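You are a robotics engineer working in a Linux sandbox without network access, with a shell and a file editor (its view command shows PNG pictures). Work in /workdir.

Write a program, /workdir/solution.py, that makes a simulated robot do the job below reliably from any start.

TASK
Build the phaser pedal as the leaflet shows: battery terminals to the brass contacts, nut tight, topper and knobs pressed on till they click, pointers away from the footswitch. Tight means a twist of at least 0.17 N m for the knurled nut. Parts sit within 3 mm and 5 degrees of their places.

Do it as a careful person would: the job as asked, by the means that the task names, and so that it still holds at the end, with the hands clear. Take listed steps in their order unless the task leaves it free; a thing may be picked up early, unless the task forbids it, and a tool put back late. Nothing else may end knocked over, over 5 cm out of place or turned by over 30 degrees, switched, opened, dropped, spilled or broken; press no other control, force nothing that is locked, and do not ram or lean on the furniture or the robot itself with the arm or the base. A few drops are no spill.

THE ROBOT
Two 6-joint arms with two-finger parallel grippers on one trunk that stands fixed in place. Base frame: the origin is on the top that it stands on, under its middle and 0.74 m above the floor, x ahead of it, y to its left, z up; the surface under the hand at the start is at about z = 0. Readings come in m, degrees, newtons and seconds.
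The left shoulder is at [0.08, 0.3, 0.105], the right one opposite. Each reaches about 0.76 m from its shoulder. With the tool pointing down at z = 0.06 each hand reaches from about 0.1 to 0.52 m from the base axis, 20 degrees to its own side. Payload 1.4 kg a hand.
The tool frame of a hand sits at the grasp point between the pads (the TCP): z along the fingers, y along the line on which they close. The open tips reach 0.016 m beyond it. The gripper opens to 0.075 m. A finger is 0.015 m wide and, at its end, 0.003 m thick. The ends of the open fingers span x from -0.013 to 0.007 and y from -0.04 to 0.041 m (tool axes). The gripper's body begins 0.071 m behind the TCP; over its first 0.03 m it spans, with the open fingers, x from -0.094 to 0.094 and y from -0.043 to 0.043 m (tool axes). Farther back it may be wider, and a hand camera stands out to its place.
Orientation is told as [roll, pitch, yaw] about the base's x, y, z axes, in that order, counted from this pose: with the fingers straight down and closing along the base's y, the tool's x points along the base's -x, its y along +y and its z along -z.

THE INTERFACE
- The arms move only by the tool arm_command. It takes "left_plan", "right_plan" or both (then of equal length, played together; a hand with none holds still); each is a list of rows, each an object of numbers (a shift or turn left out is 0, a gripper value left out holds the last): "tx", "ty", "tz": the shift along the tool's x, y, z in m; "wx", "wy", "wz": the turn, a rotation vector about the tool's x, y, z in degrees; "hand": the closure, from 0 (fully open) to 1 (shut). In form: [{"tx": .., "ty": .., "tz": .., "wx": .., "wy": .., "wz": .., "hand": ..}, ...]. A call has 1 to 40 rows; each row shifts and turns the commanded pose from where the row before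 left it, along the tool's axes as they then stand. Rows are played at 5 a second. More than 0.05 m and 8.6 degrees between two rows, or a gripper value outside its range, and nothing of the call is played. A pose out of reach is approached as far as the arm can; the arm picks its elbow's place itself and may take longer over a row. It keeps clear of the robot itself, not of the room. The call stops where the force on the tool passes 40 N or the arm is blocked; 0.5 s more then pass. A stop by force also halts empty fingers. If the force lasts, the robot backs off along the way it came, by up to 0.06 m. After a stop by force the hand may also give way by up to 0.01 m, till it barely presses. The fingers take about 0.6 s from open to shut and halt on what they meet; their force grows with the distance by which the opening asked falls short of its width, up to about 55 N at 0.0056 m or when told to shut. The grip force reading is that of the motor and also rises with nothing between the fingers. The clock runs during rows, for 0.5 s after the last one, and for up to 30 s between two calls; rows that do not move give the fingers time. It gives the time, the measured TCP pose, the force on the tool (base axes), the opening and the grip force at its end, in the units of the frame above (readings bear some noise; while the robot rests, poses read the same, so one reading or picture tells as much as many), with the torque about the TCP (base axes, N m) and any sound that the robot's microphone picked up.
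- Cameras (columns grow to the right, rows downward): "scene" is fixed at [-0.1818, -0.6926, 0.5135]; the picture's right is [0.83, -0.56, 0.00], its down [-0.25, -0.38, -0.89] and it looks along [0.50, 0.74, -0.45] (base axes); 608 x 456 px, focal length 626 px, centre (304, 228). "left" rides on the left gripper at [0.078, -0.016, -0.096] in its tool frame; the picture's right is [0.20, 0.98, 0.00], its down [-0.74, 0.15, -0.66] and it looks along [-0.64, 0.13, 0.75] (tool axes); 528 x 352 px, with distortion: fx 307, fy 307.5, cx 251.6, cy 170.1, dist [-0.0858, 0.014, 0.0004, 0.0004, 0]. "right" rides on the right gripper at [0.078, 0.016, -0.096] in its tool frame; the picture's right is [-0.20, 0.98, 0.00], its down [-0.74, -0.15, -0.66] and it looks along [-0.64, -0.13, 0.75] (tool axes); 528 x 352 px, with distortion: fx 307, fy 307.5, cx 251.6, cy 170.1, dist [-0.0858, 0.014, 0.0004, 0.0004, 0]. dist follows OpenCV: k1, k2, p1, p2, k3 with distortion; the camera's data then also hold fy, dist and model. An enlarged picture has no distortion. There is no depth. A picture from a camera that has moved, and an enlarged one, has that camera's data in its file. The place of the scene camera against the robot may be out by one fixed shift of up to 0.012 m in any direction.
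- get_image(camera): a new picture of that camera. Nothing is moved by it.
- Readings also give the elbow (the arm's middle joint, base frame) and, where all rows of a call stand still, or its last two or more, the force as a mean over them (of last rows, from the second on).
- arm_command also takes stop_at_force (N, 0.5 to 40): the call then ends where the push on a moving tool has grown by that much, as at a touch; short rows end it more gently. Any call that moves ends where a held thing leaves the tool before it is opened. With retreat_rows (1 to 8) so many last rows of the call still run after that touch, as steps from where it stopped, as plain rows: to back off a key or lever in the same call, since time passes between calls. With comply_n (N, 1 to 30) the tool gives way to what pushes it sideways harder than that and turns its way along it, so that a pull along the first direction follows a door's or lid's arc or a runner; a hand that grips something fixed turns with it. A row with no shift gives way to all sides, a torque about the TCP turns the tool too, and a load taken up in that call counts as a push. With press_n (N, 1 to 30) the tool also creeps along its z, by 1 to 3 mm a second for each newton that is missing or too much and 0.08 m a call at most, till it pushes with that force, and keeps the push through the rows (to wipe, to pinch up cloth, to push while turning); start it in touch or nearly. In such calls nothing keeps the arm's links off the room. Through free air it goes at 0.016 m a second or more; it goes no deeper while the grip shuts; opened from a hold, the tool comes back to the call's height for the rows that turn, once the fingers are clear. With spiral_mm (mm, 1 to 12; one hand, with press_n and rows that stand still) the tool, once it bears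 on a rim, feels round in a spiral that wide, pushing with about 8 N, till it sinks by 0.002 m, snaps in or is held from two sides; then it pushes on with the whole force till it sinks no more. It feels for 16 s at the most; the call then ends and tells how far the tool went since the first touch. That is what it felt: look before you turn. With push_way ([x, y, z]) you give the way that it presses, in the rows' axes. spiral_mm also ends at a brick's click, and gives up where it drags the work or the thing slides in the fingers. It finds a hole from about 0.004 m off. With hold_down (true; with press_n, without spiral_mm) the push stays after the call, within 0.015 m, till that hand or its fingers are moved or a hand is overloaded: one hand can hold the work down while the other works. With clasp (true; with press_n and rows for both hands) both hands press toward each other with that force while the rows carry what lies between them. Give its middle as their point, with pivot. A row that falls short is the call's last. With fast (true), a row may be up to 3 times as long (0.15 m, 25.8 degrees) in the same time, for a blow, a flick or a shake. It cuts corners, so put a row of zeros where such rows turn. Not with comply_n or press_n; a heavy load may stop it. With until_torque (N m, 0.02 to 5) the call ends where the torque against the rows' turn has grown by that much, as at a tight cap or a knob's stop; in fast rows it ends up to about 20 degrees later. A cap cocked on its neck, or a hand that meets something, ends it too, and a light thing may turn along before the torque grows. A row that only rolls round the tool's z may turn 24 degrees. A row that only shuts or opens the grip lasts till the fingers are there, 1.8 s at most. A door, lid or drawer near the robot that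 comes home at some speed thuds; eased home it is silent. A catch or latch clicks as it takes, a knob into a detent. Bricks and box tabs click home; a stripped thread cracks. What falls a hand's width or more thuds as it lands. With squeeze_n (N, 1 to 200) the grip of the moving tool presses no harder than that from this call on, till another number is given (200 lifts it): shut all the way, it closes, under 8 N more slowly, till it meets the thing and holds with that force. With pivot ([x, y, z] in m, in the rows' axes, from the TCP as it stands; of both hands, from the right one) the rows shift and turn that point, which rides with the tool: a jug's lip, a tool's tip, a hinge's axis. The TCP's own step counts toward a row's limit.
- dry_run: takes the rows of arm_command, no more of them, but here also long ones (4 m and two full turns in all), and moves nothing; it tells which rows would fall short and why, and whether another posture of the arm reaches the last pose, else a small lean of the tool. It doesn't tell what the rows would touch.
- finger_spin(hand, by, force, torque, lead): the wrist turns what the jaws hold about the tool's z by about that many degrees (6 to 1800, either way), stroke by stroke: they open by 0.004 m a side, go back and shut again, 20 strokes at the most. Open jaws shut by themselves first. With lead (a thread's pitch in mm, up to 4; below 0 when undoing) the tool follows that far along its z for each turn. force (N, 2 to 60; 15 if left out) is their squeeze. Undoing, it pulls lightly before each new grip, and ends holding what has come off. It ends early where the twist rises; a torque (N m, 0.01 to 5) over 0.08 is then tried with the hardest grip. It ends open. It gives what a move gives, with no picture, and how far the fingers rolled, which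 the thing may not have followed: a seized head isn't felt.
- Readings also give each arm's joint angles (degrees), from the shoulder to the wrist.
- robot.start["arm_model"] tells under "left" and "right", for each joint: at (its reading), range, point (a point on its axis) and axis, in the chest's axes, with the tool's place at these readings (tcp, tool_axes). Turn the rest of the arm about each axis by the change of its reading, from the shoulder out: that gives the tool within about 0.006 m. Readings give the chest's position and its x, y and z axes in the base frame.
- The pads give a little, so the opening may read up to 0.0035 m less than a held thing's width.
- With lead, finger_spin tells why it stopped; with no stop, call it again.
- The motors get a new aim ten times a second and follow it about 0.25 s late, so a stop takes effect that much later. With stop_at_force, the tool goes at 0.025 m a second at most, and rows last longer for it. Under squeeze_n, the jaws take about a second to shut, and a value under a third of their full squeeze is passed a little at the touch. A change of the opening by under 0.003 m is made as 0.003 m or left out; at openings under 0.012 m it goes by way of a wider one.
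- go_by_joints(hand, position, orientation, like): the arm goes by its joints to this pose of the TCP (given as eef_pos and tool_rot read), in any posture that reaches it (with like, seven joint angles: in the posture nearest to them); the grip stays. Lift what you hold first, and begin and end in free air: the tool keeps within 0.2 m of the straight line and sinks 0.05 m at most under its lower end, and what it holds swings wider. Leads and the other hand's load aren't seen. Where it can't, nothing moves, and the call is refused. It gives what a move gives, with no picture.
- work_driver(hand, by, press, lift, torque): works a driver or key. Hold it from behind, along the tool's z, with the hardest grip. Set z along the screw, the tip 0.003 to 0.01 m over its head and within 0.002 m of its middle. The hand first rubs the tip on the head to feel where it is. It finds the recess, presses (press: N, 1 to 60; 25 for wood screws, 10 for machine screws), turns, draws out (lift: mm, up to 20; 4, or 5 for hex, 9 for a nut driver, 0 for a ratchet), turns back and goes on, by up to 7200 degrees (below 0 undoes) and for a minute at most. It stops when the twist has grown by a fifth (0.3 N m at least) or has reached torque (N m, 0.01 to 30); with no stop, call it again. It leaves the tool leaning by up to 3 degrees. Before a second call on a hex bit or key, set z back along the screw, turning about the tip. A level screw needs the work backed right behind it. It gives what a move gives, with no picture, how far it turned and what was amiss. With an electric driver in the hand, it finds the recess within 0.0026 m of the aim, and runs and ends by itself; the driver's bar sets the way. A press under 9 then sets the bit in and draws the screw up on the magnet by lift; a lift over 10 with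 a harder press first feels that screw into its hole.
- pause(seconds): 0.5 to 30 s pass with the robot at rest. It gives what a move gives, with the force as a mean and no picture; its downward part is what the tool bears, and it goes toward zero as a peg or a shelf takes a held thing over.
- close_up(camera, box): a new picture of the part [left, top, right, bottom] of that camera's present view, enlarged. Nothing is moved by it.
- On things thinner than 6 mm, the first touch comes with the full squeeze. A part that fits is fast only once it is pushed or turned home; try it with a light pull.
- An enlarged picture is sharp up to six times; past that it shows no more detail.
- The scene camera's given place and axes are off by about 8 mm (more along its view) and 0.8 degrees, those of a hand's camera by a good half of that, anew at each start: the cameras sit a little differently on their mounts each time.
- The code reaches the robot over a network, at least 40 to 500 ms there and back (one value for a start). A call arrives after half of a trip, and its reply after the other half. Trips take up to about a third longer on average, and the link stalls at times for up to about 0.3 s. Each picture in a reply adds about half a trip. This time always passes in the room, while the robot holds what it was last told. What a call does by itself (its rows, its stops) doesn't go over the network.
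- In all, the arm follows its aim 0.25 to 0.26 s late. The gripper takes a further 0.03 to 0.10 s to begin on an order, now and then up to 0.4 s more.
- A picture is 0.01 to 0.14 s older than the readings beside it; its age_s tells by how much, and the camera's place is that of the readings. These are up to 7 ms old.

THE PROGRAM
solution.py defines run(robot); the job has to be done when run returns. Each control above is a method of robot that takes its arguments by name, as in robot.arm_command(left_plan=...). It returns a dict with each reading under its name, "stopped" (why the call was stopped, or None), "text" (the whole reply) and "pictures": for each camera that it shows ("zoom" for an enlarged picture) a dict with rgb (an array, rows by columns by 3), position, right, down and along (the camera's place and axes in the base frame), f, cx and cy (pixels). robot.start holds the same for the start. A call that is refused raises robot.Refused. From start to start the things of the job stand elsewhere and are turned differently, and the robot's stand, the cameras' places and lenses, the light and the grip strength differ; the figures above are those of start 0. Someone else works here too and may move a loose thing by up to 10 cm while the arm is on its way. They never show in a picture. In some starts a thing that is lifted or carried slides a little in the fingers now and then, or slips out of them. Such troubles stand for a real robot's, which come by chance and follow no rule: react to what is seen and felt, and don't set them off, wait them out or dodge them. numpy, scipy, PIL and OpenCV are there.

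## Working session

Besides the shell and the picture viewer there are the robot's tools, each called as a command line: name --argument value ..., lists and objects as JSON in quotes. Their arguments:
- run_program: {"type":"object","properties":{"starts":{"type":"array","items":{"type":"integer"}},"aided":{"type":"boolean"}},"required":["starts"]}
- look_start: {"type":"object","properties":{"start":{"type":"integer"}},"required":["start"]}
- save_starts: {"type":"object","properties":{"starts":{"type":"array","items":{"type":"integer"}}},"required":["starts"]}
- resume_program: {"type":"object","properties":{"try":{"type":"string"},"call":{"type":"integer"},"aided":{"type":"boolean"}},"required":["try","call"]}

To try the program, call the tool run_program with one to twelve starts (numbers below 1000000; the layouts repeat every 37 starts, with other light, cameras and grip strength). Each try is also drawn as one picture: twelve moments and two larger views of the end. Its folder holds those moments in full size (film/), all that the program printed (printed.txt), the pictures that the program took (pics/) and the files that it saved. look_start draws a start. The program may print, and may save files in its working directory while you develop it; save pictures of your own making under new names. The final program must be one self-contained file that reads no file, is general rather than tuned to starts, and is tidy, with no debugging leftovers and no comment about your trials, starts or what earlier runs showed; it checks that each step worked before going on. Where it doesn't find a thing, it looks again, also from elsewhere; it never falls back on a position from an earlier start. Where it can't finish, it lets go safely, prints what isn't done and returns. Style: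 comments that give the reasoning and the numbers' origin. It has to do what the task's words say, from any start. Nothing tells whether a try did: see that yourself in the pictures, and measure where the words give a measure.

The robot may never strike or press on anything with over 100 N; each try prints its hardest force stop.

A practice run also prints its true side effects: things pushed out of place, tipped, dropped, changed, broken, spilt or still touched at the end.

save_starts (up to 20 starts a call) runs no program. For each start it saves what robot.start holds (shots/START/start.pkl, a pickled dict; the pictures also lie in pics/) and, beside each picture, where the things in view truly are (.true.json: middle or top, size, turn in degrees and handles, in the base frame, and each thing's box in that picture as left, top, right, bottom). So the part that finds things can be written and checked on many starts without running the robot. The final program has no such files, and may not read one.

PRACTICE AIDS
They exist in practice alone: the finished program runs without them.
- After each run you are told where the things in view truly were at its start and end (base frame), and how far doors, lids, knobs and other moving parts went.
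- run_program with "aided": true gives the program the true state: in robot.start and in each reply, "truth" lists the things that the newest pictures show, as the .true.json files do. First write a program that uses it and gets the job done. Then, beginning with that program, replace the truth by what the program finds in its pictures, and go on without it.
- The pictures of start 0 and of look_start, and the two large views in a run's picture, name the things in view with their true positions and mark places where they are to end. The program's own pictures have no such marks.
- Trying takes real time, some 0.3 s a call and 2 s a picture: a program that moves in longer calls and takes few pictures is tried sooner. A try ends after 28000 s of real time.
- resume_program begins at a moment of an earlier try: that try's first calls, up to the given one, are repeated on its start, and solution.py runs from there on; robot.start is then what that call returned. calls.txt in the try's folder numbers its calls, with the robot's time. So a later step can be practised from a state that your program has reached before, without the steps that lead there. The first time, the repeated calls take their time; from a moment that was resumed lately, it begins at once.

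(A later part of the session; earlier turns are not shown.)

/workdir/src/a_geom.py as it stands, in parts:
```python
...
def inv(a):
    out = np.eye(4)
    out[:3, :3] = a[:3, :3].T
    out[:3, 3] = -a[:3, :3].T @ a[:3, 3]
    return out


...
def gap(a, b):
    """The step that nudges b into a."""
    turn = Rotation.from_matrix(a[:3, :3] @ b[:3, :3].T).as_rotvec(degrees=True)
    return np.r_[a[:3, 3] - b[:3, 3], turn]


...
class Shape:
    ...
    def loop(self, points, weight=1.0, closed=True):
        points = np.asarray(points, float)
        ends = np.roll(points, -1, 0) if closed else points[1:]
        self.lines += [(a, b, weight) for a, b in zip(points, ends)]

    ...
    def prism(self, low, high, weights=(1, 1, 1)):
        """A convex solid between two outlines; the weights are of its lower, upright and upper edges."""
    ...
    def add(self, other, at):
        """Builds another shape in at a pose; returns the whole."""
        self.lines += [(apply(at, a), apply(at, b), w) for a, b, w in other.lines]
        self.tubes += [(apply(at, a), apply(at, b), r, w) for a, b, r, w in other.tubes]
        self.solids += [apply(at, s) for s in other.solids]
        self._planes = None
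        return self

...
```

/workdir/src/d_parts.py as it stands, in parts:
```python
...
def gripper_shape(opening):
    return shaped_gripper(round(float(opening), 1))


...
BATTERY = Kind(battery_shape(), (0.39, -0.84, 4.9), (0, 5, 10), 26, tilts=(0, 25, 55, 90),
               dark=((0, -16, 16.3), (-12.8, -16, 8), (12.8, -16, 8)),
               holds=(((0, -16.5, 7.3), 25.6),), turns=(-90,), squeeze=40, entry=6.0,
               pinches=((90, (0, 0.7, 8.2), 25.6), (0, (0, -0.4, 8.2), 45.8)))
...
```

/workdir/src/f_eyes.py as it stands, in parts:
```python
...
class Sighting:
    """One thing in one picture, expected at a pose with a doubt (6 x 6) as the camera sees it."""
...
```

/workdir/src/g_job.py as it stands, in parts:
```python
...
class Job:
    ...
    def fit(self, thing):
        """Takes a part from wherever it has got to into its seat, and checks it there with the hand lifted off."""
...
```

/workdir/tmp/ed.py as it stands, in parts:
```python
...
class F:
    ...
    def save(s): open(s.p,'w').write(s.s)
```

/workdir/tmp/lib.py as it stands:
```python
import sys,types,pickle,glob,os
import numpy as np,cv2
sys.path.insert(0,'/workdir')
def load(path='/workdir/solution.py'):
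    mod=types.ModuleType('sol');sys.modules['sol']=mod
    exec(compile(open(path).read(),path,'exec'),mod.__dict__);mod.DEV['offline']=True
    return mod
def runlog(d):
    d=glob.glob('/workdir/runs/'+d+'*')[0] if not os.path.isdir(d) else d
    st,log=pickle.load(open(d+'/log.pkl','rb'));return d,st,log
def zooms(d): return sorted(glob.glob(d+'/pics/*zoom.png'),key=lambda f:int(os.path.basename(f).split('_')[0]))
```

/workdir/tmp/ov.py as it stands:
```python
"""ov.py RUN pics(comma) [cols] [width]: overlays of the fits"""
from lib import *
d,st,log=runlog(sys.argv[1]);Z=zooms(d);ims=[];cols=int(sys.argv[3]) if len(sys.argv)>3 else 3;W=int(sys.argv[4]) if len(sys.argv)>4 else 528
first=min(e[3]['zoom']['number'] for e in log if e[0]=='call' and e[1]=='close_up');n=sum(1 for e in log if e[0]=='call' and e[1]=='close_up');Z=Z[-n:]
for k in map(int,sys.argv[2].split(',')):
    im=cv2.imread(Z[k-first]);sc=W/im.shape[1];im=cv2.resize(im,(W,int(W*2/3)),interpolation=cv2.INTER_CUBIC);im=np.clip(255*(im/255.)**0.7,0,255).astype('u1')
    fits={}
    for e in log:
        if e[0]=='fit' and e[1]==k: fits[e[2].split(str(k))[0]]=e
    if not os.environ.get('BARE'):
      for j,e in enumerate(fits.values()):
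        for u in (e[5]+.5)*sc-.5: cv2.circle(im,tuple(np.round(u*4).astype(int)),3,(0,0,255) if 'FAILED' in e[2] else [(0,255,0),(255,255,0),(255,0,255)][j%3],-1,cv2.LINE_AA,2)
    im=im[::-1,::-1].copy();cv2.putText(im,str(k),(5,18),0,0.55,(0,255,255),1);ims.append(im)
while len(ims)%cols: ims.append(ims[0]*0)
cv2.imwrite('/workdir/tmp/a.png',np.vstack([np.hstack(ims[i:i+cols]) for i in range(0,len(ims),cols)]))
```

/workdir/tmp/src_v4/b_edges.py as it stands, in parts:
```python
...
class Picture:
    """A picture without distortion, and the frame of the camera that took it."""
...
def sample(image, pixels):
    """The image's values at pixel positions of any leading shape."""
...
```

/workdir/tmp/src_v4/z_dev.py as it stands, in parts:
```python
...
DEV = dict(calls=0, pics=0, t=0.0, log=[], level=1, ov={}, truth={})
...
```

View /workdir/tmp/a.png

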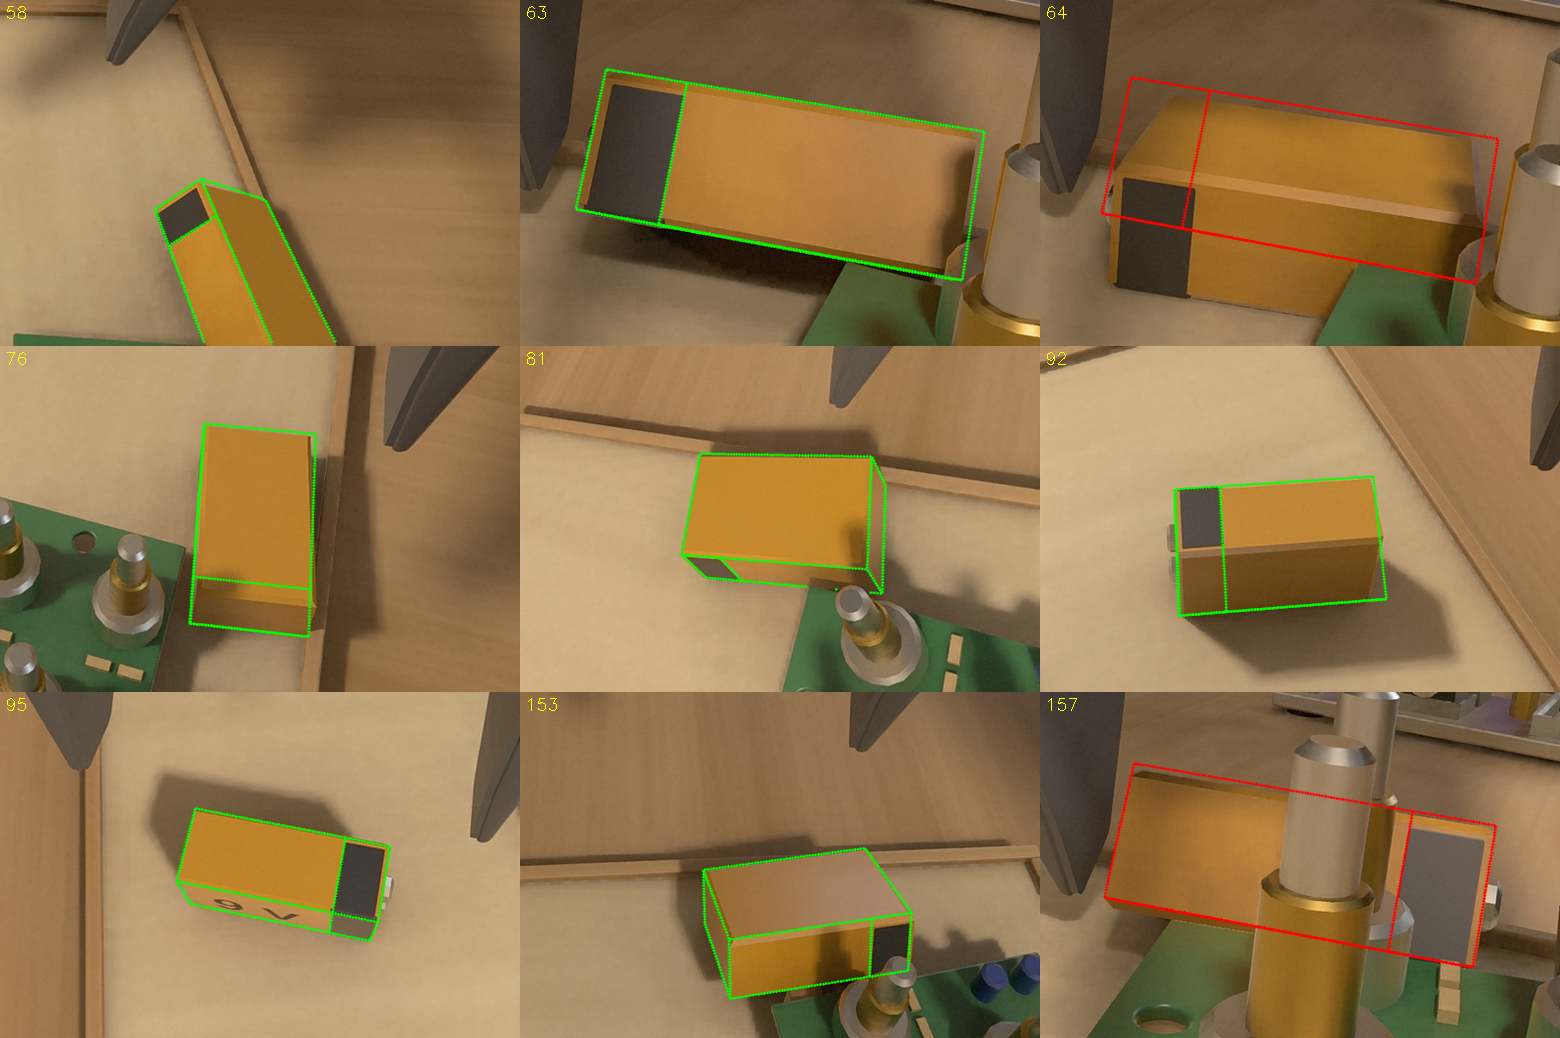

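```bash
cd /workdir && f() { grep -v "rival\|dry \|fingers \|standby\|CHECKPOINT\|arm_command\|watch\|see base\|see circ\|see first\|see second" runs/035_start$1/trace.txt | cut -c1-140; }; f 81 | grep "found f\|FAILED\|TROUBLE\|shift\|set down\|gripped\|pick" | tail -42 | head -20; echo; f 89 | grep "found f\|FAILED\|TROUBLE\|shift\|set down\|held" | sed -n 14,40p; echo;  f 76 | grep -A300 "DROP red" | grep "found f\|FAILED\|TROUBLE\|shift\|set down\|held\|pick" | head -36; grep -o '"block battery"[^}]*' shots/0/pics/*scene.true.json | cut -c1-250
```

```text
494 275.3   pick battery: miss [  0.41  -0.99 -32.01  -0.13  -0.16   0.04] F -1.4
496 276.9   pick battery: miss [ -0.53  -1.62 -32.08  -0.24  -0.11   0.17] F 0.2
498 279.8   TROUBLE the hand does not get down to the battery
505 286.2    found fallen battery l88 0.39/0.74 at [284.72 152.01  26.28] t94 y115.3
505 286.2   TROUBLE no hand can take the battery as it lies
512 299.0    found fallen battery l90 0.39/0.74 at [284.69 152.11  26.59] t94 y115.2
924 299.0   shift battery by left w45.8 past 5.0 leans 23 -35 landing 40
928 389.0   pick battery: miss [ -1.9    1.98 -67.94   6.64   7.56   0.33] F -1.8
930 391.5   pick battery: miss [  0.17  -0.26 -30.92   0.2    0.36   0.02] F 0.2
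932 393.1   pick battery: miss [ -0.59   0.37 -30.73   0.09   0.03   0.01] F -0.2
934 394.8   pick battery: miss [ -0.56   0.37 -30.73   0.13   0.05   0.05] F -0.5
936 396.4   pick battery: miss [ -0.3    0.2  -30.88   0.14   0.03   0.14] F 0.2
938 398.1   pick battery: miss [ -0.23   0.32 -30.7    0.07   0.05  -0.04] F -0.4
940 399.8   pick battery: miss [ -0.34   0.44 -30.85   0.07   0.15  -0.02] F 0.3
942 401.5   pick battery: miss [ -0.33   0.44 -30.83   0.05   0.17  -0.1 ] F 1.4
944 404.4   TROUBLE the hand does not get down to the battery
951 408.4    found fallen battery l101 0.40/0.75 at [285.   152.36  27.28] t94 y115.0
951 408.4   TROUBLE no hand can take the battery as it lies
958 421.2    found fallen battery l103 0.37/0.75 at [285.06 152.32  26.85] t94 y115.1
1364 421.2   shift battery by left w45.8 past 5.0 leans 23 -35 landing 40

163 176.5    see battery l83 0.35/0.57 s6 len 145 d[ 0.86 -0.9   1.63  0.16 -0.57  0.21] FAILED
164 176.5    found fallen battery l84 0.38/0.83 at [321.97 219.53  23.37] t179 y-169.3
164 176.5   TROUBLE the battery or its neighbour is no longer where it was
166 176.5   shift battery by left w45.8 past 2.9 leans 35 35 landing 120
176 190.1   held battery: [ 1.11  0.69 -2.67  1.09  2.37  1.19]
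177 190.1   set down battery at [352.   214.51  23.71] t108 y75 lean 35
178 193.0   TROUBLE the battery slipped out of the fingers
185 197.0    found fallen battery l91 0.51/0.81 at [307.29 239.84  22.22] t178 y-13.9
187 197.0   shift battery by left w25.6 past 5.0 leans 2 0 landing 200
201 216.4   held battery: [-0.2  -0.16  0.09 -0.13  0.06 -0.32]
202 216.4   set down battery at [353.46 222.88  22.35] t180 y165 lean 0
216 238.7    found fallen battery l101 0.51/0.83 at [350.18 221.83  21.61] t178 y165.0
218 238.7   shift battery by left w45.8 past 3.4 leans 36 35 landing 120
230 254.1   held battery: [ 0.42  0.09 -0.23  0.39 -0.08  0.19]
231 254.1   set down battery at [352.03 214.63  23.78] t110 y75 lean 35
248 282.5    found fallen battery l112 0.50/0.76 at [353.6  222.01  20.02] t92 y76.6
250 282.5   shift battery by left w45.8 past 5.0 leans 37 -35 landing 20
260 300.8   held battery: [-0.54  1.12 -1.82 -1.73 -0.84 -1.59]
261 300.8   set down battery at [354.64 224.65  10.39] t19 y77 lean 35
263 304.0    see battery l118 0.22/0.49 s5 len 136 d[-0.03 -0.18 -0.76  0.13  0.16 -0.12] FAILED
278 326.9    found fallen battery l122 0.49/0.83 at [351.18 208.22  21.11] t178 y76.5
280 326.9   shift battery by left w45.8 past 3.3 leans 33 35 landing 120
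296 350.5   held battery: [-0.74  0.39  0.4  -0.75 -0.08 -0.94]
297 350.5   set down battery at [351.99 214.64  24.07] t110 y75 lean 35
314 377.2    found fallen battery l135 0.52/0.75 at [353.05 219.76  19.93] t92 y74.8
316 377.2   shift battery by left w45.8 past 5.0 leans 37 -35 landing 20
332 400.4   held battery: [ 0.04  0.94  0.45 -0.91 -0.21 -0.96]

649 1047.9   TROUBLE DROP red knob
657 1056.3    found fallen red knob r284 0.47/0.70 at [ 254.91 -375.29   16.9 ] t119 y129.7
659 1056.3   shift red knob by right w16 past 5.0 leans 14 15 landing 100
663 1065.3   pick red knob: miss [ -4.23  -2.83 -91.13   9.06 -12.25   8.54] F 0.1
665 1069.7    see red knob r287 0.28/0.48 s1 len 104 d[-0.23  0.72  0.94 -0.41 -0.12  0.05] FAILED
665 1069.7   TROUBLE the red knob is no longer where it was
673 1078.1    found fallen red knob r289 0.51/0.82 at [ 254.78 -361.86    8.06] t90 y-143.7
675 1078.1   shift red knob by right w16 past 5.0 leans 35 -35 landing 20
679 1089.8   pick red knob: miss [ -0.34   1.51 -83.84  -0.15  -0.97  -0.43] F 0.2
680 1093.6   TROUBLE the right hand was held up on its way
682 1093.6   shift red knob by right w16 past 5.0 leans 35 -35 landing 20
687 1100.0   pick red knob: miss [ -0.13   0.83 -84.73   0.14  -0.27   0.07] F -0.2
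689 1104.2   pick red knob: miss [ -1.63   5.95 -25.8    2.23   0.72   0.01] F 3.7
691 1106.6   pick red knob: miss [ -3.04   6.36 -25.47   2.01   1.26   0.06] F 5.7
693 1109.1   pick red knob: miss [ -3.59   7.68 -24.91   2.12   1.33   0.14] F 5.4
695 1111.5   pick red knob: miss [ -3.59   7.72 -25.22   2.15   1.36   0.08] F 6.8
697 1113.8   pick red knob: miss [ -3.6    7.72 -25.37   2.15   1.37   0.07] F 6.1
699 1116.2   pick red knob: miss [ -3.61   7.74 -25.45   2.13   1.36   0.06] F 5.4
701 1118.6   pick red knob: miss [ -3.76   7.99 -25.23   2.25   1.33   0.02] F 7.2
703 1122.8   TROUBLE the hand does not get down to the red knob
710 1131.5    found fallen red knob r302 0.48/0.81 at [ 254.77 -361.7     8.28] t90 y-143.6
712 1131.5   shift red knob by right w16 past 5.0 leans 35 -35 landing 20
716 1143.7   pick red knob: miss [ -0.94   0.58 -83.29  -0.39  -0.51  -0.91] F 0.2
717 1147.4   TROUBLE the right hand was held up on its way
719 1147.4   shift red knob by right w16 past 5.0 leans 35 -35 landing 20
724 1153.7   pick red knob: miss [ -0.58   1.01 -83.68  -0.26  -0.54  -0.13] F 0.8
726 1157.8   pick red knob: miss [ -2.85   7.63 -27.12   2.51   1.15   0.19] F 4.1
728 1160.3   pick red knob: miss [ -3.98   8.9  -25.19   2.46   1.47  -0.03] F 6.9
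730 1162.7   pick red knob: miss [ -3.69   9.29 -24.84   2.52   1.1    0.05] F 7.4
732 1165.1   pick red knob: miss [ -4.3   10.03 -24.32   2.78   1.29   0.19] F 6.9
734 1167.5   pick red knob: miss [ -4.32  10.04 -24.4    2.76   1.26   0.19] F 6.5
736 1170.0   pick red knob: miss [ -4.28  10.02 -24.46   2.8    1.29   0.24] F 7.0
738 1172.6   pick red knob: miss [ -4.29  10.04 -24.49   2.79   1.27   0.24] F 6.9
740 1176.9   TROUBLE the hand does not get down to the red knob
747 1185.9    found fallen red knob r315 0.49/0.83 at [ 254.73 -361.5     8.17] t90 y-143.6
749 1185.9   shift red knob by right w16 past 5.0 leans 35 -35 landing 20
"block battery", "centre": [0.296, 0.197, 0.015], "size": [0.046, 0.026, 0.017], "yaw": -86.0, "tilt": 0, "foot_top_z": [0.006, 0.023], "box": [228, 212, 254, 231]
```

```bash
cd /workdir/tmp && python3 ov.py 035_start89 112,113,135,136 4 400 && cp a.png b.png && python3 ov.py 035_start76 289,290,294,296 4 400 && python3 - <<'EOF'
from PIL import Image
a,b=Image.open('/workdir/tmp/a.png'),Image.open('/workdir/tmp/b.png')
c=Image.new('RGB',(a.width,a.height+b.height));c.paste(b,(0,0));c.paste(a,(0,b.height));c.save('/workdir/tmp/a.png')
import pickle
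st,log=pickle.load(open('/workdir/runs/035_start76/log.pkl','rb'))
calls=[l for l in log if l[0]=='call']
for n in (686,688,690): 
    r=calls[n-1][3];print(n,calls[n-1][1],{k:v for k,v in r.items() if k.startswith('right') and 'grip' not in k})
EOF
```

```text
686 close_up {}
688 arm_command {'right_eef_pos': [0.2438, -0.3744, 0.0436], 'right_tool_rot': [4.9, 34.8, -141.1], 'right_force': [-0.4, 2.2, 3.7], 'right_moment': [-0.02, 0.0, -0.01], 'right_joint angles': [-63.3, -15.3, 0.0, 150.4, 47.4, 55.0, 78.6], 'right_elbow': [0.0379, -0.2559, 0.36], "right joints allow a turn about the tool's z of": [30.0, -100.0]}
690 arm_command {'right_eef_pos': [0.2449, -0.3735, 0.043], 'right_tool_rot': [4.6, 35.4, -141.3], 'right_force': [-0.8, 2.9, 5.7], 'right_moment': [-0.07, -0.02, 0.0], 'right_joint angles': [-63.2, -14.8, 0.0, 150.5, 47.0, 54.4, 78.7], 'right_elbow': [0.0391, -0.2581, 0.36], "right joints allow a turn about the tool's z of": [30.0, -100.0]}
```

View /workdir/tmp/a.png

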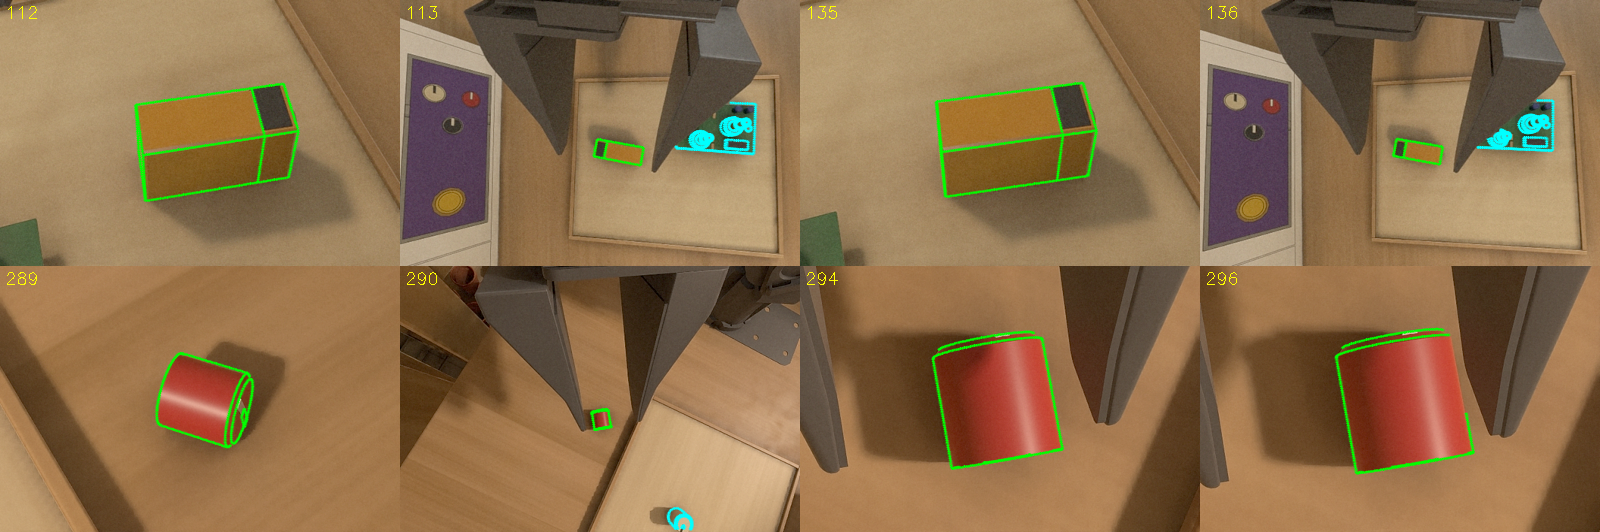

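```bash
cd /workdir && python3 - <<'EOF'
import pickle,glob,numpy as np
np.set_printoptions(precision=1,suppress=True,linewidth=200)
st,log=pickle.load(open('runs/035_start76/log.pkl','rb'))
print(st['arm_model']['right']['range'])
calls=[l for l in log if l[0]=='call']
for n in range(676,703):
    c=calls[n-1];r=c[3]
    if c[1]=='dry_run': print(n,r['text'][:200].replace('\n',' '))
    if c[1]=='arm_command' and n in(680,688,700): print(n,r['right_joint angles'],r['right_force'],r['stopped'],[l[:200] for l in r['text'].split('\n') if not l.startswith(('time','left','right','chest'))])
rows=[]
for p in sorted(glob.glob('runs/03[345]_*/log.pkl')):
    st,log=pickle.load(open(p,'rb'))
    for i,l in enumerate(x for x in log if x[0]=='call'):
        if l[1]=='arm_command':
            s='left' if 'left_plan' in l[2] else 'right'
            q=l[3][s+'_joint angles']
            if q[3]>146: rows.append((p[5:16],i+1,s,q,l[3][s+'_force'][2]))
import collections
d=collections.defaultdict(list)
for r in rows: d[r[0],r[2]].append((r[3][3],r[4],r[3][1],r[3][4]))
for k,v in d.items(): v=np.array(v);print(k,len(v),v[v[:,0].argmax()],v[:,1].max())
EOF
```

```text
[[-148.0, 173.0], [-88.0, 118.0], [0.0, 0.0], [2.0, 175.0], [-88.0, 88.0], [2.0, 178.0], [-118.0, 118.0]]
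680 [-62.8, -15.4, 0.0, 149.4, 50.7, 55.4, 78.9] [-0.4, -0.9, -0.1] stopped in row 7 (right hand): the arm was blocked; the commanded pose is now the measured one ['the right forearm leant on something, up to 13 N', 'stops so far: 1', 'stopped in row 7 (right hand): the arm was blocked; the commanded pose is now the measured one']
681 every row is in reach
682 every row is in reach
688 [-63.3, -15.3, 0.0, 150.4, 47.4, 55.0, 78.6] [-0.4, 2.2, 3.7] None ['the right forearm leant on something, up to 9 N', 'stops so far: 1']
700 [-63.2, -14.4, 0.0, 150.5, 46.6, 54.5, 78.7] [-0.4, 3.8, 7.2] None ['the right forearm leant on something, up to 13 N', 'stops so far: 1']
('033_start51', 'left') 3 [146.3   0.8 -25.6  60.6] 0.8
('034_start80', 'left') 5 [162.8   3.7 -30.   28. ] 3.7
('034_start84', 'left') 2 [150.5   1.3 -23.3  14.9] 1.3
('034_start88', 'left') 2 [146.3   0.9 -25.6  60.3] 0.9
('035_start74', 'left') 2 [149.    3.3 -26.6  54.6] 3.3
('035_start76', 'left') 4 [155.9   5.4 -18.8  46.9] 5.4
('035_start76', 'right') 29 [151.7   5.5 -16.1  45.3] 7.4
('035_start79', 'left') 3 [151.3   1.1 -26.6  28.6] 1.1
('035_start80', 'right') 7 [148.1   6.  -19.8  19.4] 6.0
('035_start86', 'left') 4 [154.2   5.3 -42.2  51.8] 5.3
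('035_start86', 'right') 20 [157.1  -0.6 -46.3  49.4] 6.1
('035_start88', 'left') 4 [146.5   2.9 -19.6  55.8] 3.4
('035_start89', 'left') 8 [158.5   0.2 -19.3  30.3] 3.4
```

```bash
cd /workdir && python3 - <<'EOF'
import pickle,glob,numpy as np,re,collections
np.set_printoptions(precision=1,suppress=True,linewidth=200)
d=collections.defaultdict(list)
for p in sorted(glob.glob('runs/0[23]*_*/log.pkl')):
    try: st,log=pickle.load(open(p,'rb'))
    except Exception: continue
    for i,l in enumerate(x for x in log if x[0]=='call'):
        if l[1]=='arm_command':
            s='left' if 'left_plan' in l[2] else 'right'
            for t in l[3]['text'].split('\n'):
                if t.strip() and not t.startswith(('time_s','left_','right_','chest','stops so','heard')) and 'joints allow' not in t:
                    k=re.sub(r'[-\d.]+','#',t)[:90]
                    d[k].append((p[5:16],i+1,t,l[3][s+'_joint angles'],l[3][s+'_eef_pos']))
for k,v in d.items():
    print(len(v),k)
    if 'lean' in k or 'touch' in k or 'struck' in k:
        seen=set()
        for x in v:
            if x[0] not in seen: seen.add(x[0]);print('    ',x[0],x[1],x[2][-8:],x[3],x[4])
EOF
```

```text
6 stopped in row # (right hand): the held thing left the tool; the commanded pose is now the
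4 stopped in row # (right hand): the torque grew by the amount asked; the commanded pose is 
15 left hand out of reach, approached as far as the arm can: row # (row #: the arm would meet
15 stopped in row # (left hand): the held thing left the tool; the commanded pose is now the 
9 stopped in row # (left hand): the force on the tool passed its limit at # N (the readings 
5 left hand out of reach, approached as far as the arm can: row # (row #: joint # at its end
29 the right forearm leant on something, up to # N
     035_start76 680  to 13 N [-62.8, -15.4, 0.0, 149.4, 50.7, 55.4, 78.9] [0.2414, -0.3684, 0.0474]
2 stopped in row # (right hand): the arm was blocked; the commanded pose is now the measured
1 right hand out of reach, approached as far as the arm can: row # (row #: the arm would mee
```

```bash
cd /workdir && ls runs/035_start76 runs/035_start76/film | head -40 | tr '\n' ' '; ls runs/035_start76/pics | head -3; python3 - <<'EOF'
from PIL import Image
import glob
fs=sorted(glob.glob('/workdir/runs/035_start76/film/*'))
ims=[Image.open(f).convert('RGB') for f in fs[9:11]]
p=[f for f in sorted(glob.glob('/workdir/runs/035_start76/pics/*.png'))]
print(len(p),ims[0].size)
W=sum(i.width for i in ims);c=Image.new('RGB',(W,ims[0].height));x=0
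for i in ims: c.paste(i,(x,0));x+=i.width
c.save('/workdir/tmp/a.png')
EOF
```

```text
runs/035_start76: calls.txt ck137.pkl ck142.pkl ck261.pkl ck266.pkl ck298.pkl ck303.pkl ck329.pkl ck334.pkl ck349.pkl ck36.pkl ck373.pkl ck391.pkl ck396.pkl ck410.pkl ck443.pkl ck531.pkl ck545.pkl ck593.pkl ck601.pkl ck628.pkl ck635.pkl ck649.pkl ck665.pkl ck680.pkl ck703.pkl ck717.pkl ck740.pkl ck769.pkl ck77.pkl ck839.pkl ck846.pkl ck876.pkl ck883.pkl film film.png log.pkl pics printed.txt 000_left.json
000_left.png
000_right.json
378 (640, 400)
```

View /workdir/tmp/a.png

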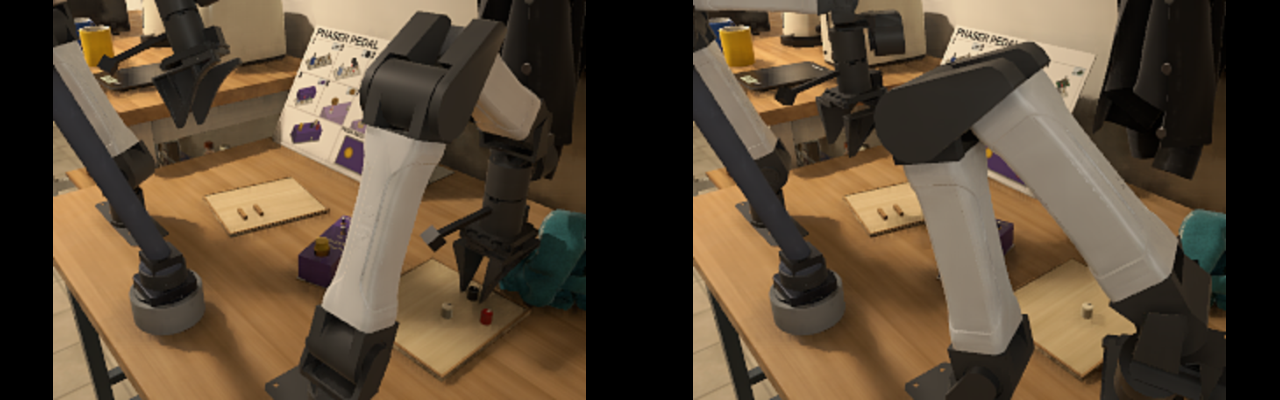

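```bash
cd /workdir && cat src/b_edges.py | sed -n 1,125p; cat tmp/fal.py; cat tmp/ov.py | head -30
```

```text
from a_geom import *


# ---------------------------------------------------------------------------------------------
# Pictures, and fitting shapes to their edges.
# ---------------------------------------------------------------------------------------------

MARGIN = 70     # the farthest shift of an outline in a search, in half pixels


class Picture:
    """A picture without distortion, and the frame of the camera that took it."""

    def __init__(self, data, camera):
        self.camera = camera
        self.rgb = np.ascontiguousarray(data["rgb"])
        self.f, self.centre = float(data["f"]), np.array([data["cx"], data["cy"]]) - 0.5
        self.size = np.array(self.rgb.shape[1::-1])
        # In logarithms an edge is as strong in a shadow as in the light; the offset calms the grain.
        self.log = np.log(cv2.GaussianBlur(self.rgb.astype(np.float32), (0, 0), 0.8) + 24.0)
        # But the lens blurs the light itself: only there does an edge stay in its place.
        self.light = cv2.GaussianBlur((self.rgb.astype(np.float32) / 255) ** 1.8, (0, 0), 0.8)
        self._maps = None
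        self.number = data.get("number", 0)     #DEV

    def project(self, camera, points):
        local = apply(inv(camera), points)
        depth = np.maximum(local[..., 2], 1e-3)
        return self.centre + self.f * local[..., :2] / depth[..., None], depth

    def inside(self, pixels, margin=3):
        return np.all((pixels >= margin) & (pixels <= self.size - 1 - margin), axis=-1)

    def edge_maps(self):
        """At half size, for each of eight directions: how surely such an edge is near, less the clutter there."""
        if self._maps is None:
            gx, gy = cv2.Sobel(self.log, -1, 1, 0) / 8, cv2.Sobel(self.log, -1, 0, 1) / 8
            maps = []
            for angle in np.arange(8) * np.pi / 8:
                cos, sin = np.float32(np.cos(angle)), np.float32(np.sin(angle))
                slope = np.linalg.norm(cos * gx + sin * gy, axis=2) - np.linalg.norm(cos * gy - sin * gx, axis=2)
                slope = np.maximum(slope, 0) ** 2
                near = cv2.GaussianBlur(cv2.dilate(slope / (slope + 0.03 ** 2), np.ones((3, 3))), (0, 0), 1.2)
                maps.append(cv2.resize(near, tuple(self.size // 2), interpolation=cv2.INTER_AREA))
            maps = np.array(maps)
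            self._maps = np.pad(maps - 0.7 * maps.mean(0), ((0, 0), (MARGIN, MARGIN), (MARGIN, MARGIN)))
        return self._maps


def sample(image, pixels):
    """The image's values at pixel positions of any leading shape."""
    flat = pixels.reshape(-1, 2).astype(np.float32)
    count, width = len(flat), 1024
    grid = np.zeros((-(-max(count, 1) // width) * width, 2), np.float32)
    grid[:count] = flat
    values = cv2.remap(image, grid.reshape(-1, width, 2), None, cv2.INTER_LINEAR, borderMode=cv2.BORDER_REPLICATE)
    return values.reshape((-1,) + image.shape[2:])[:count].reshape(pixels.shape[:-1] + image.shape[2:])


class Outline:
    """Points a few pixels apart on the edges of one thing that a picture should show."""

    def __init__(self, picture, camera, shape, at, screens, spacing=4.0):
        eye = apply(inv(at), camera[:3, 3])
        starts, ends, weights = shape.segments(eye)
        a, depth_a = picture.project(camera, apply(at, starts))
        b, depth_b = picture.project(camera, apply(at, ends))
        length = np.linalg.norm(b - a, axis=1) * (np.minimum(depth_a, depth_b) > 20) * (weights > 0)
        count = np.minimum(np.ceil(length / spacing), 300).astype(int)
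        index = np.repeat(np.arange(len(count)), count)
        part = (np.arange(count.sum()) - np.repeat(np.cumsum(count) - count, count) + 0.5) / count[index]
        points = starts[index] + part[:, None] * (ends - starts)[index]
        world = apply(at, points)
        pixels, depth = picture.project(camera, world)
        keep = ~shape.hides(eye, points)
        weights = (weights * np.minimum(length / np.maximum(count, 1) / spacing, 1))[index]
        self.spacing = spacing
        self.whole = max(spacing * (weights * depth)[keep].sum() / picture.f, 1.0)      # mm, were nothing in the way
        keep &= picture.inside(pixels)
        for other, other_at, grow in screens:
            back = inv(other_at)
            keep[keep] = ~other.hides(apply(back, camera[:3, 3]), apply(back, world[keep]), grow)
        self.index, self.part = index[keep], part[keep]     #DEV
        self.points, self.pixels, self.depth, self.weights = points[keep], pixels[keep], depth[keep], weights[keep]
        along = (b - a)[index[keep]] / length[index[keep], None]
        self.normals = np.c_[-along[:, 1], along[:, 0]]

    def length(self, picture):
        """How much of it is in view, in millimetres."""
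        return self.spacing * (self.weights * self.depth).sum() / picture.f

    def profiles(self, picture, reach):
        """The edge strength across each point, in pixel steps from -reach to reach."""
        steps = np.arange(-reach - 1, reach + 2)
        across = self.pixels[:, None] + steps[None, :, None] * self.normals[:, None]
        along = np.c_[self.normals[:, 1], -self.normals[:, 0]][:, None] * 1.5
        before, here, after = (sample(picture.log, across + k * along) for k in (-1, 0, 1))
        mean = (before + here + after) / 3
        slope = np.linalg.norm(mean[:, 2:] - mean[:, :-2], axis=2) / 2
        # An edge that runs across the expected one does not count.
        askew = np.linalg.norm(after - before, axis=2)[:, 1:-1] / 3
        return np.maximum(slope - askew, 0) * picture.inside(across[:, 1:-1], 1)

    def find_edges(self, picture, reach, most=4):
        """Notes, for each point, where the strongest edges across it lie and how much they are trusted."""
        strength = self.profiles(picture, reach + 1)
        left, mid, right = strength[:, :-2], strength[:, 1:-1], strength[:, 2:]
        peaks = np.where((mid >= left) & (mid > right), mid, 0)
        best = np.argsort(-peaks, axis=1)[:, :most]
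        peaks = np.take_along_axis(peaks, best, 1)
        # Each edge is placed at the middle of the steepest part of the light's slope there.
        steps = (best - reach)[..., None] + np.arange(-2.5, 2.6, 0.5)
        light = sample(picture.light, self.pixels[:, None, None] + steps[..., None] * self.normals[:, None, None])
        slope = np.linalg.norm(light[:, :, 2:] - light[:, :, :-2], axis=-1)
        steep = np.maximum(slope - 0.7 * slope[..., 1:-1].max(-1, keepdims=True), 0) + 1e-9
        self.found = (self.pixels * self.normals).sum(1)[:, None] + (steep * steps[..., 1:-1]).sum(-1) / steep.sum(-1)
        # Grain makes slopes of about 0.01 a pixel; from 0.04 on an edge is surely one.
        self.trust = peaks ** 2 / (peaks ** 2 + 0.03 ** 2)

    def match(self, pixels, spread):
        """The distance from each point to its likeliest edge, and the weight of that match."""
        miss = self.found - (pixels * self.normals).sum(1)[:, None]
        belief = self.trust * np.exp(-0.5 * (miss / np.reshape(spread, (-1, 1))) ** 2)
        total = belief.sum(1)
        return (belief * miss).sum(1) / (total + 1e-12), self.weights * total / (total + 0.15)
"""fal.py RUN CK THING pics LEVEL: the fallen search on recorded pictures"""
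from lib import *
import time
S=load();d,st,log=runlog(sys.argv[1]);Z=zooms(d);S.DEV['level']=int(sys.argv[5])
class R: start=st
job=S.restore(S.Recorder(type('R',(),dict(start=st,Refused=KeyError))),f'{d}/ck{sys.argv[2]}.pkl')
th=[t for t in job.parts if sys.argv[3] in t.name][0];want=list(map(int,sys.argv[4].split(',')));ims=[]
n=0
for e in log:
    if e[0]!='call': continue
    n+=1
    if n<=int(sys.argv[2]): continue
    if e[1]=='arm_command':
        for a in job.arms:
            if a.side+'_plan' in e[2]: a.take(e[3])
    if e[1]=='close_up' and e[3]['zoom']['number'] in want:
        k=e[3]['zoom']['number'];arm=job.arms[e[2]['camera']=='right']
        p=S.Picture(dict(e[3]['zoom'],rgb=cv2.imread(Z[k-1])[...,::-1]),arm.camera);t=time.time()
        sp=job.eyes.blobs(p,th,np.ptp(th.kind.shape.corners(),axis=0).max()/2);print(k,'f',round(p.f),'spots',[s[:2].round() for s in sp])
        im=p.rgb[...,::-1].copy()
        if sp:
            g=job.eyes.fallen_guesses(p,th,sp[0])
            for b in g[:1]:
                print('  ',f'{b.rough:.2f}/{b.match:.2f}',b.at[:3,3],f't{S.tilt_of(b.at):.0f} y{S.yaw_of(b.at):.0f}',f'{time.time()-t:.1f}s')
                for u in b.outline(3).pixels: cv2.circle(im,tuple(np.round(u).astype(int)),1,(0,255,0),-1)
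        ims.append(cv2.resize(im,(480,320))[::-1,::-1])
while len(ims)%3: ims.append(ims[0]*0)
cv2.imwrite('a.png',np.vstack([np.hstack(ims[i:i+3]) for i in range(0,len(ims),3)]))
"""ov.py RUN pics(comma) [cols] [width]: overlays of the fits"""
from lib import *
d,st,log=runlog(sys.argv[1]);Z=zooms(d);ims=[];cols=int(sys.argv[3]) if len(sys.argv)>3 else 3;W=int(sys.argv[4]) if len(sys.argv)>4 else 528
first=min(e[3]['zoom']['number'] for e in log if e[0]=='call' and e[1]=='close_up');n=sum(1 for e in log if e[0]=='call' and e[1]=='close_up');Z=Z[-n:]
for k in map(int,sys.argv[2].split(',')):
    im=cv2.imread(Z[k-first]);sc=W/im.shape[1];im=cv2.resize(im,(W,int(W*2/3)),interpolation=cv2.INTER_CUBIC);im=np.clip(255*(im/255.)**0.7,0,255).astype('u1')
    fits={}
    for e in log:
        if e[0]=='fit' and e[1]==k: fits[e[2].split(str(k))[0]]=e
    if not os.environ.get('BARE'):
      for j,e in enumerate(fits.values()):
        for u in (e[5]+.5)*sc-.5: cv2.circle(im,tuple(np.round(u*4).astype(int)),3,(0,0,255) if 'FAILED' in e[2] else [(0,255,0),(255,255,0),(255,0,255)][j%3],-1,cv2.LINE_AA,2)
    im=im[::-1,::-1].copy();cv2.putText(im,str(k),(5,18),0,0.55,(0,255,255),1);ims.append(im)
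while len(ims)%cols: ims.append(ims[0]*0)
cv2.imwrite('/workdir/tmp/a.png',np.vstack([np.hstack(ims[i:i+cols]) for i in range(0,len(ims),cols)]))
```

```bash
cd /workdir/tmp && cat > batfit.py <<'EOF'
from lib import *
import random
S=load();S.DEV['level']=0
class Cam:
    def __init__(s,p): s.p=p
    def pose(s): return s.p
data=[]
for run in ['035_start79','035_start78','035_start89','035_start88','033_start37','033_start52','035_start84','035_start91']:
    d,st,log=runlog(run);Z=zooms(d);zs={e[3]['zoom']['number']:e[3]['zoom'] for e in log if e[0]=='call' and e[1]=='close_up'}
    fits=[e for e in log if e[0]=='fit' and e[6]==['BATTERY'] and 'FAILED' not in e[2] and 'see' in e[2] and zs[e[1]]['f']>700]
    random.seed(1)
    for e in random.sample(fits,min(7,len(fits))):
        p=S.Picture(dict(zs[e[1]],rgb=cv2.imread(Z[e[1]-1])[...,::-1]),Cam(e[3]))
        scr=[(S.gripper_shape(k) if isinstance(k,float) else getattr(S,k).shape,a,g) for k,a,g in e[7]]
        data.append((p,e[4],scr))
def model(a,h,c,y0,y1,cap,w,z0=0):
    sh=S.Shape()
    sec=[(-a+c,0),(a-c,0),(a,c),(a,h-c),(a-c,h),(-a+c,h),(-a,h-c),(-a,c)]
    lo,hi,mid=[np.array([(x,y,z) for x,z in sec]) for y in (y0,y1,cap)]
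    sh.prism(lo,hi,(1,w,1));sh.loop(mid[2:],closed=False);return sh
def ev(sh,full=False):
    m=[];dz=[]
    for p,at,scr in data:
        s=S.Sighting(p,sh,at,np.diag([1,1,2,2,2,2.])**2,scr).fit((2.5,1.5,1.0));m.append(s.match);dz.append(S.gap(S.inv(at)@s.at,np.eye(4)))
    m=np.array(m)
    return (m.mean(),np.quantile(m,[0,.1,.5]),np.mean(dz,0)) if full else m.mean()
print(len(data),ev(S.BATTERY.shape,True))
P=np.array([13.1,16.9,1.0,-21.1,22.5,-11.4,1.0]);best=ev(model(*P));print(best)
for step in (0.3,0.15):
    for k in (0,1,2,3,4,5)*2:
        for sg in (1,-1):
            Q=P.copy();Q[k]+=sg*step;v=ev(model(*Q))
            if v>best: best,P=v,Q;break
    print(P,ev(model(*P),True),flush=True)
EOF
timeout 570 python3 batfit.py
```

```text
55 (np.float64(0.7763898364111824), array([0.66, 0.73, 0.77]), array([-0.06, -0.19,  0.17, -0.02, -0.29, -0.16]))
0.7484146798793037
[ 13.1  16.9   1.  -21.1  22.5 -11.4   1. ] (np.float64(0.7484146798793037), array([0.56, 0.69, 0.76]), array([ 0.02, -0.16, -0.49, -0.33,  0.44, -0.29]))
[ 13.1   16.75   1.   -21.1   22.5  -11.4    1.  ] (np.float64(0.7486087119948477), array([0.55, 0.68, 0.76]), array([-0.02, -0.14, -0.36, -0.26,  0.3 , -0.19]))
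```

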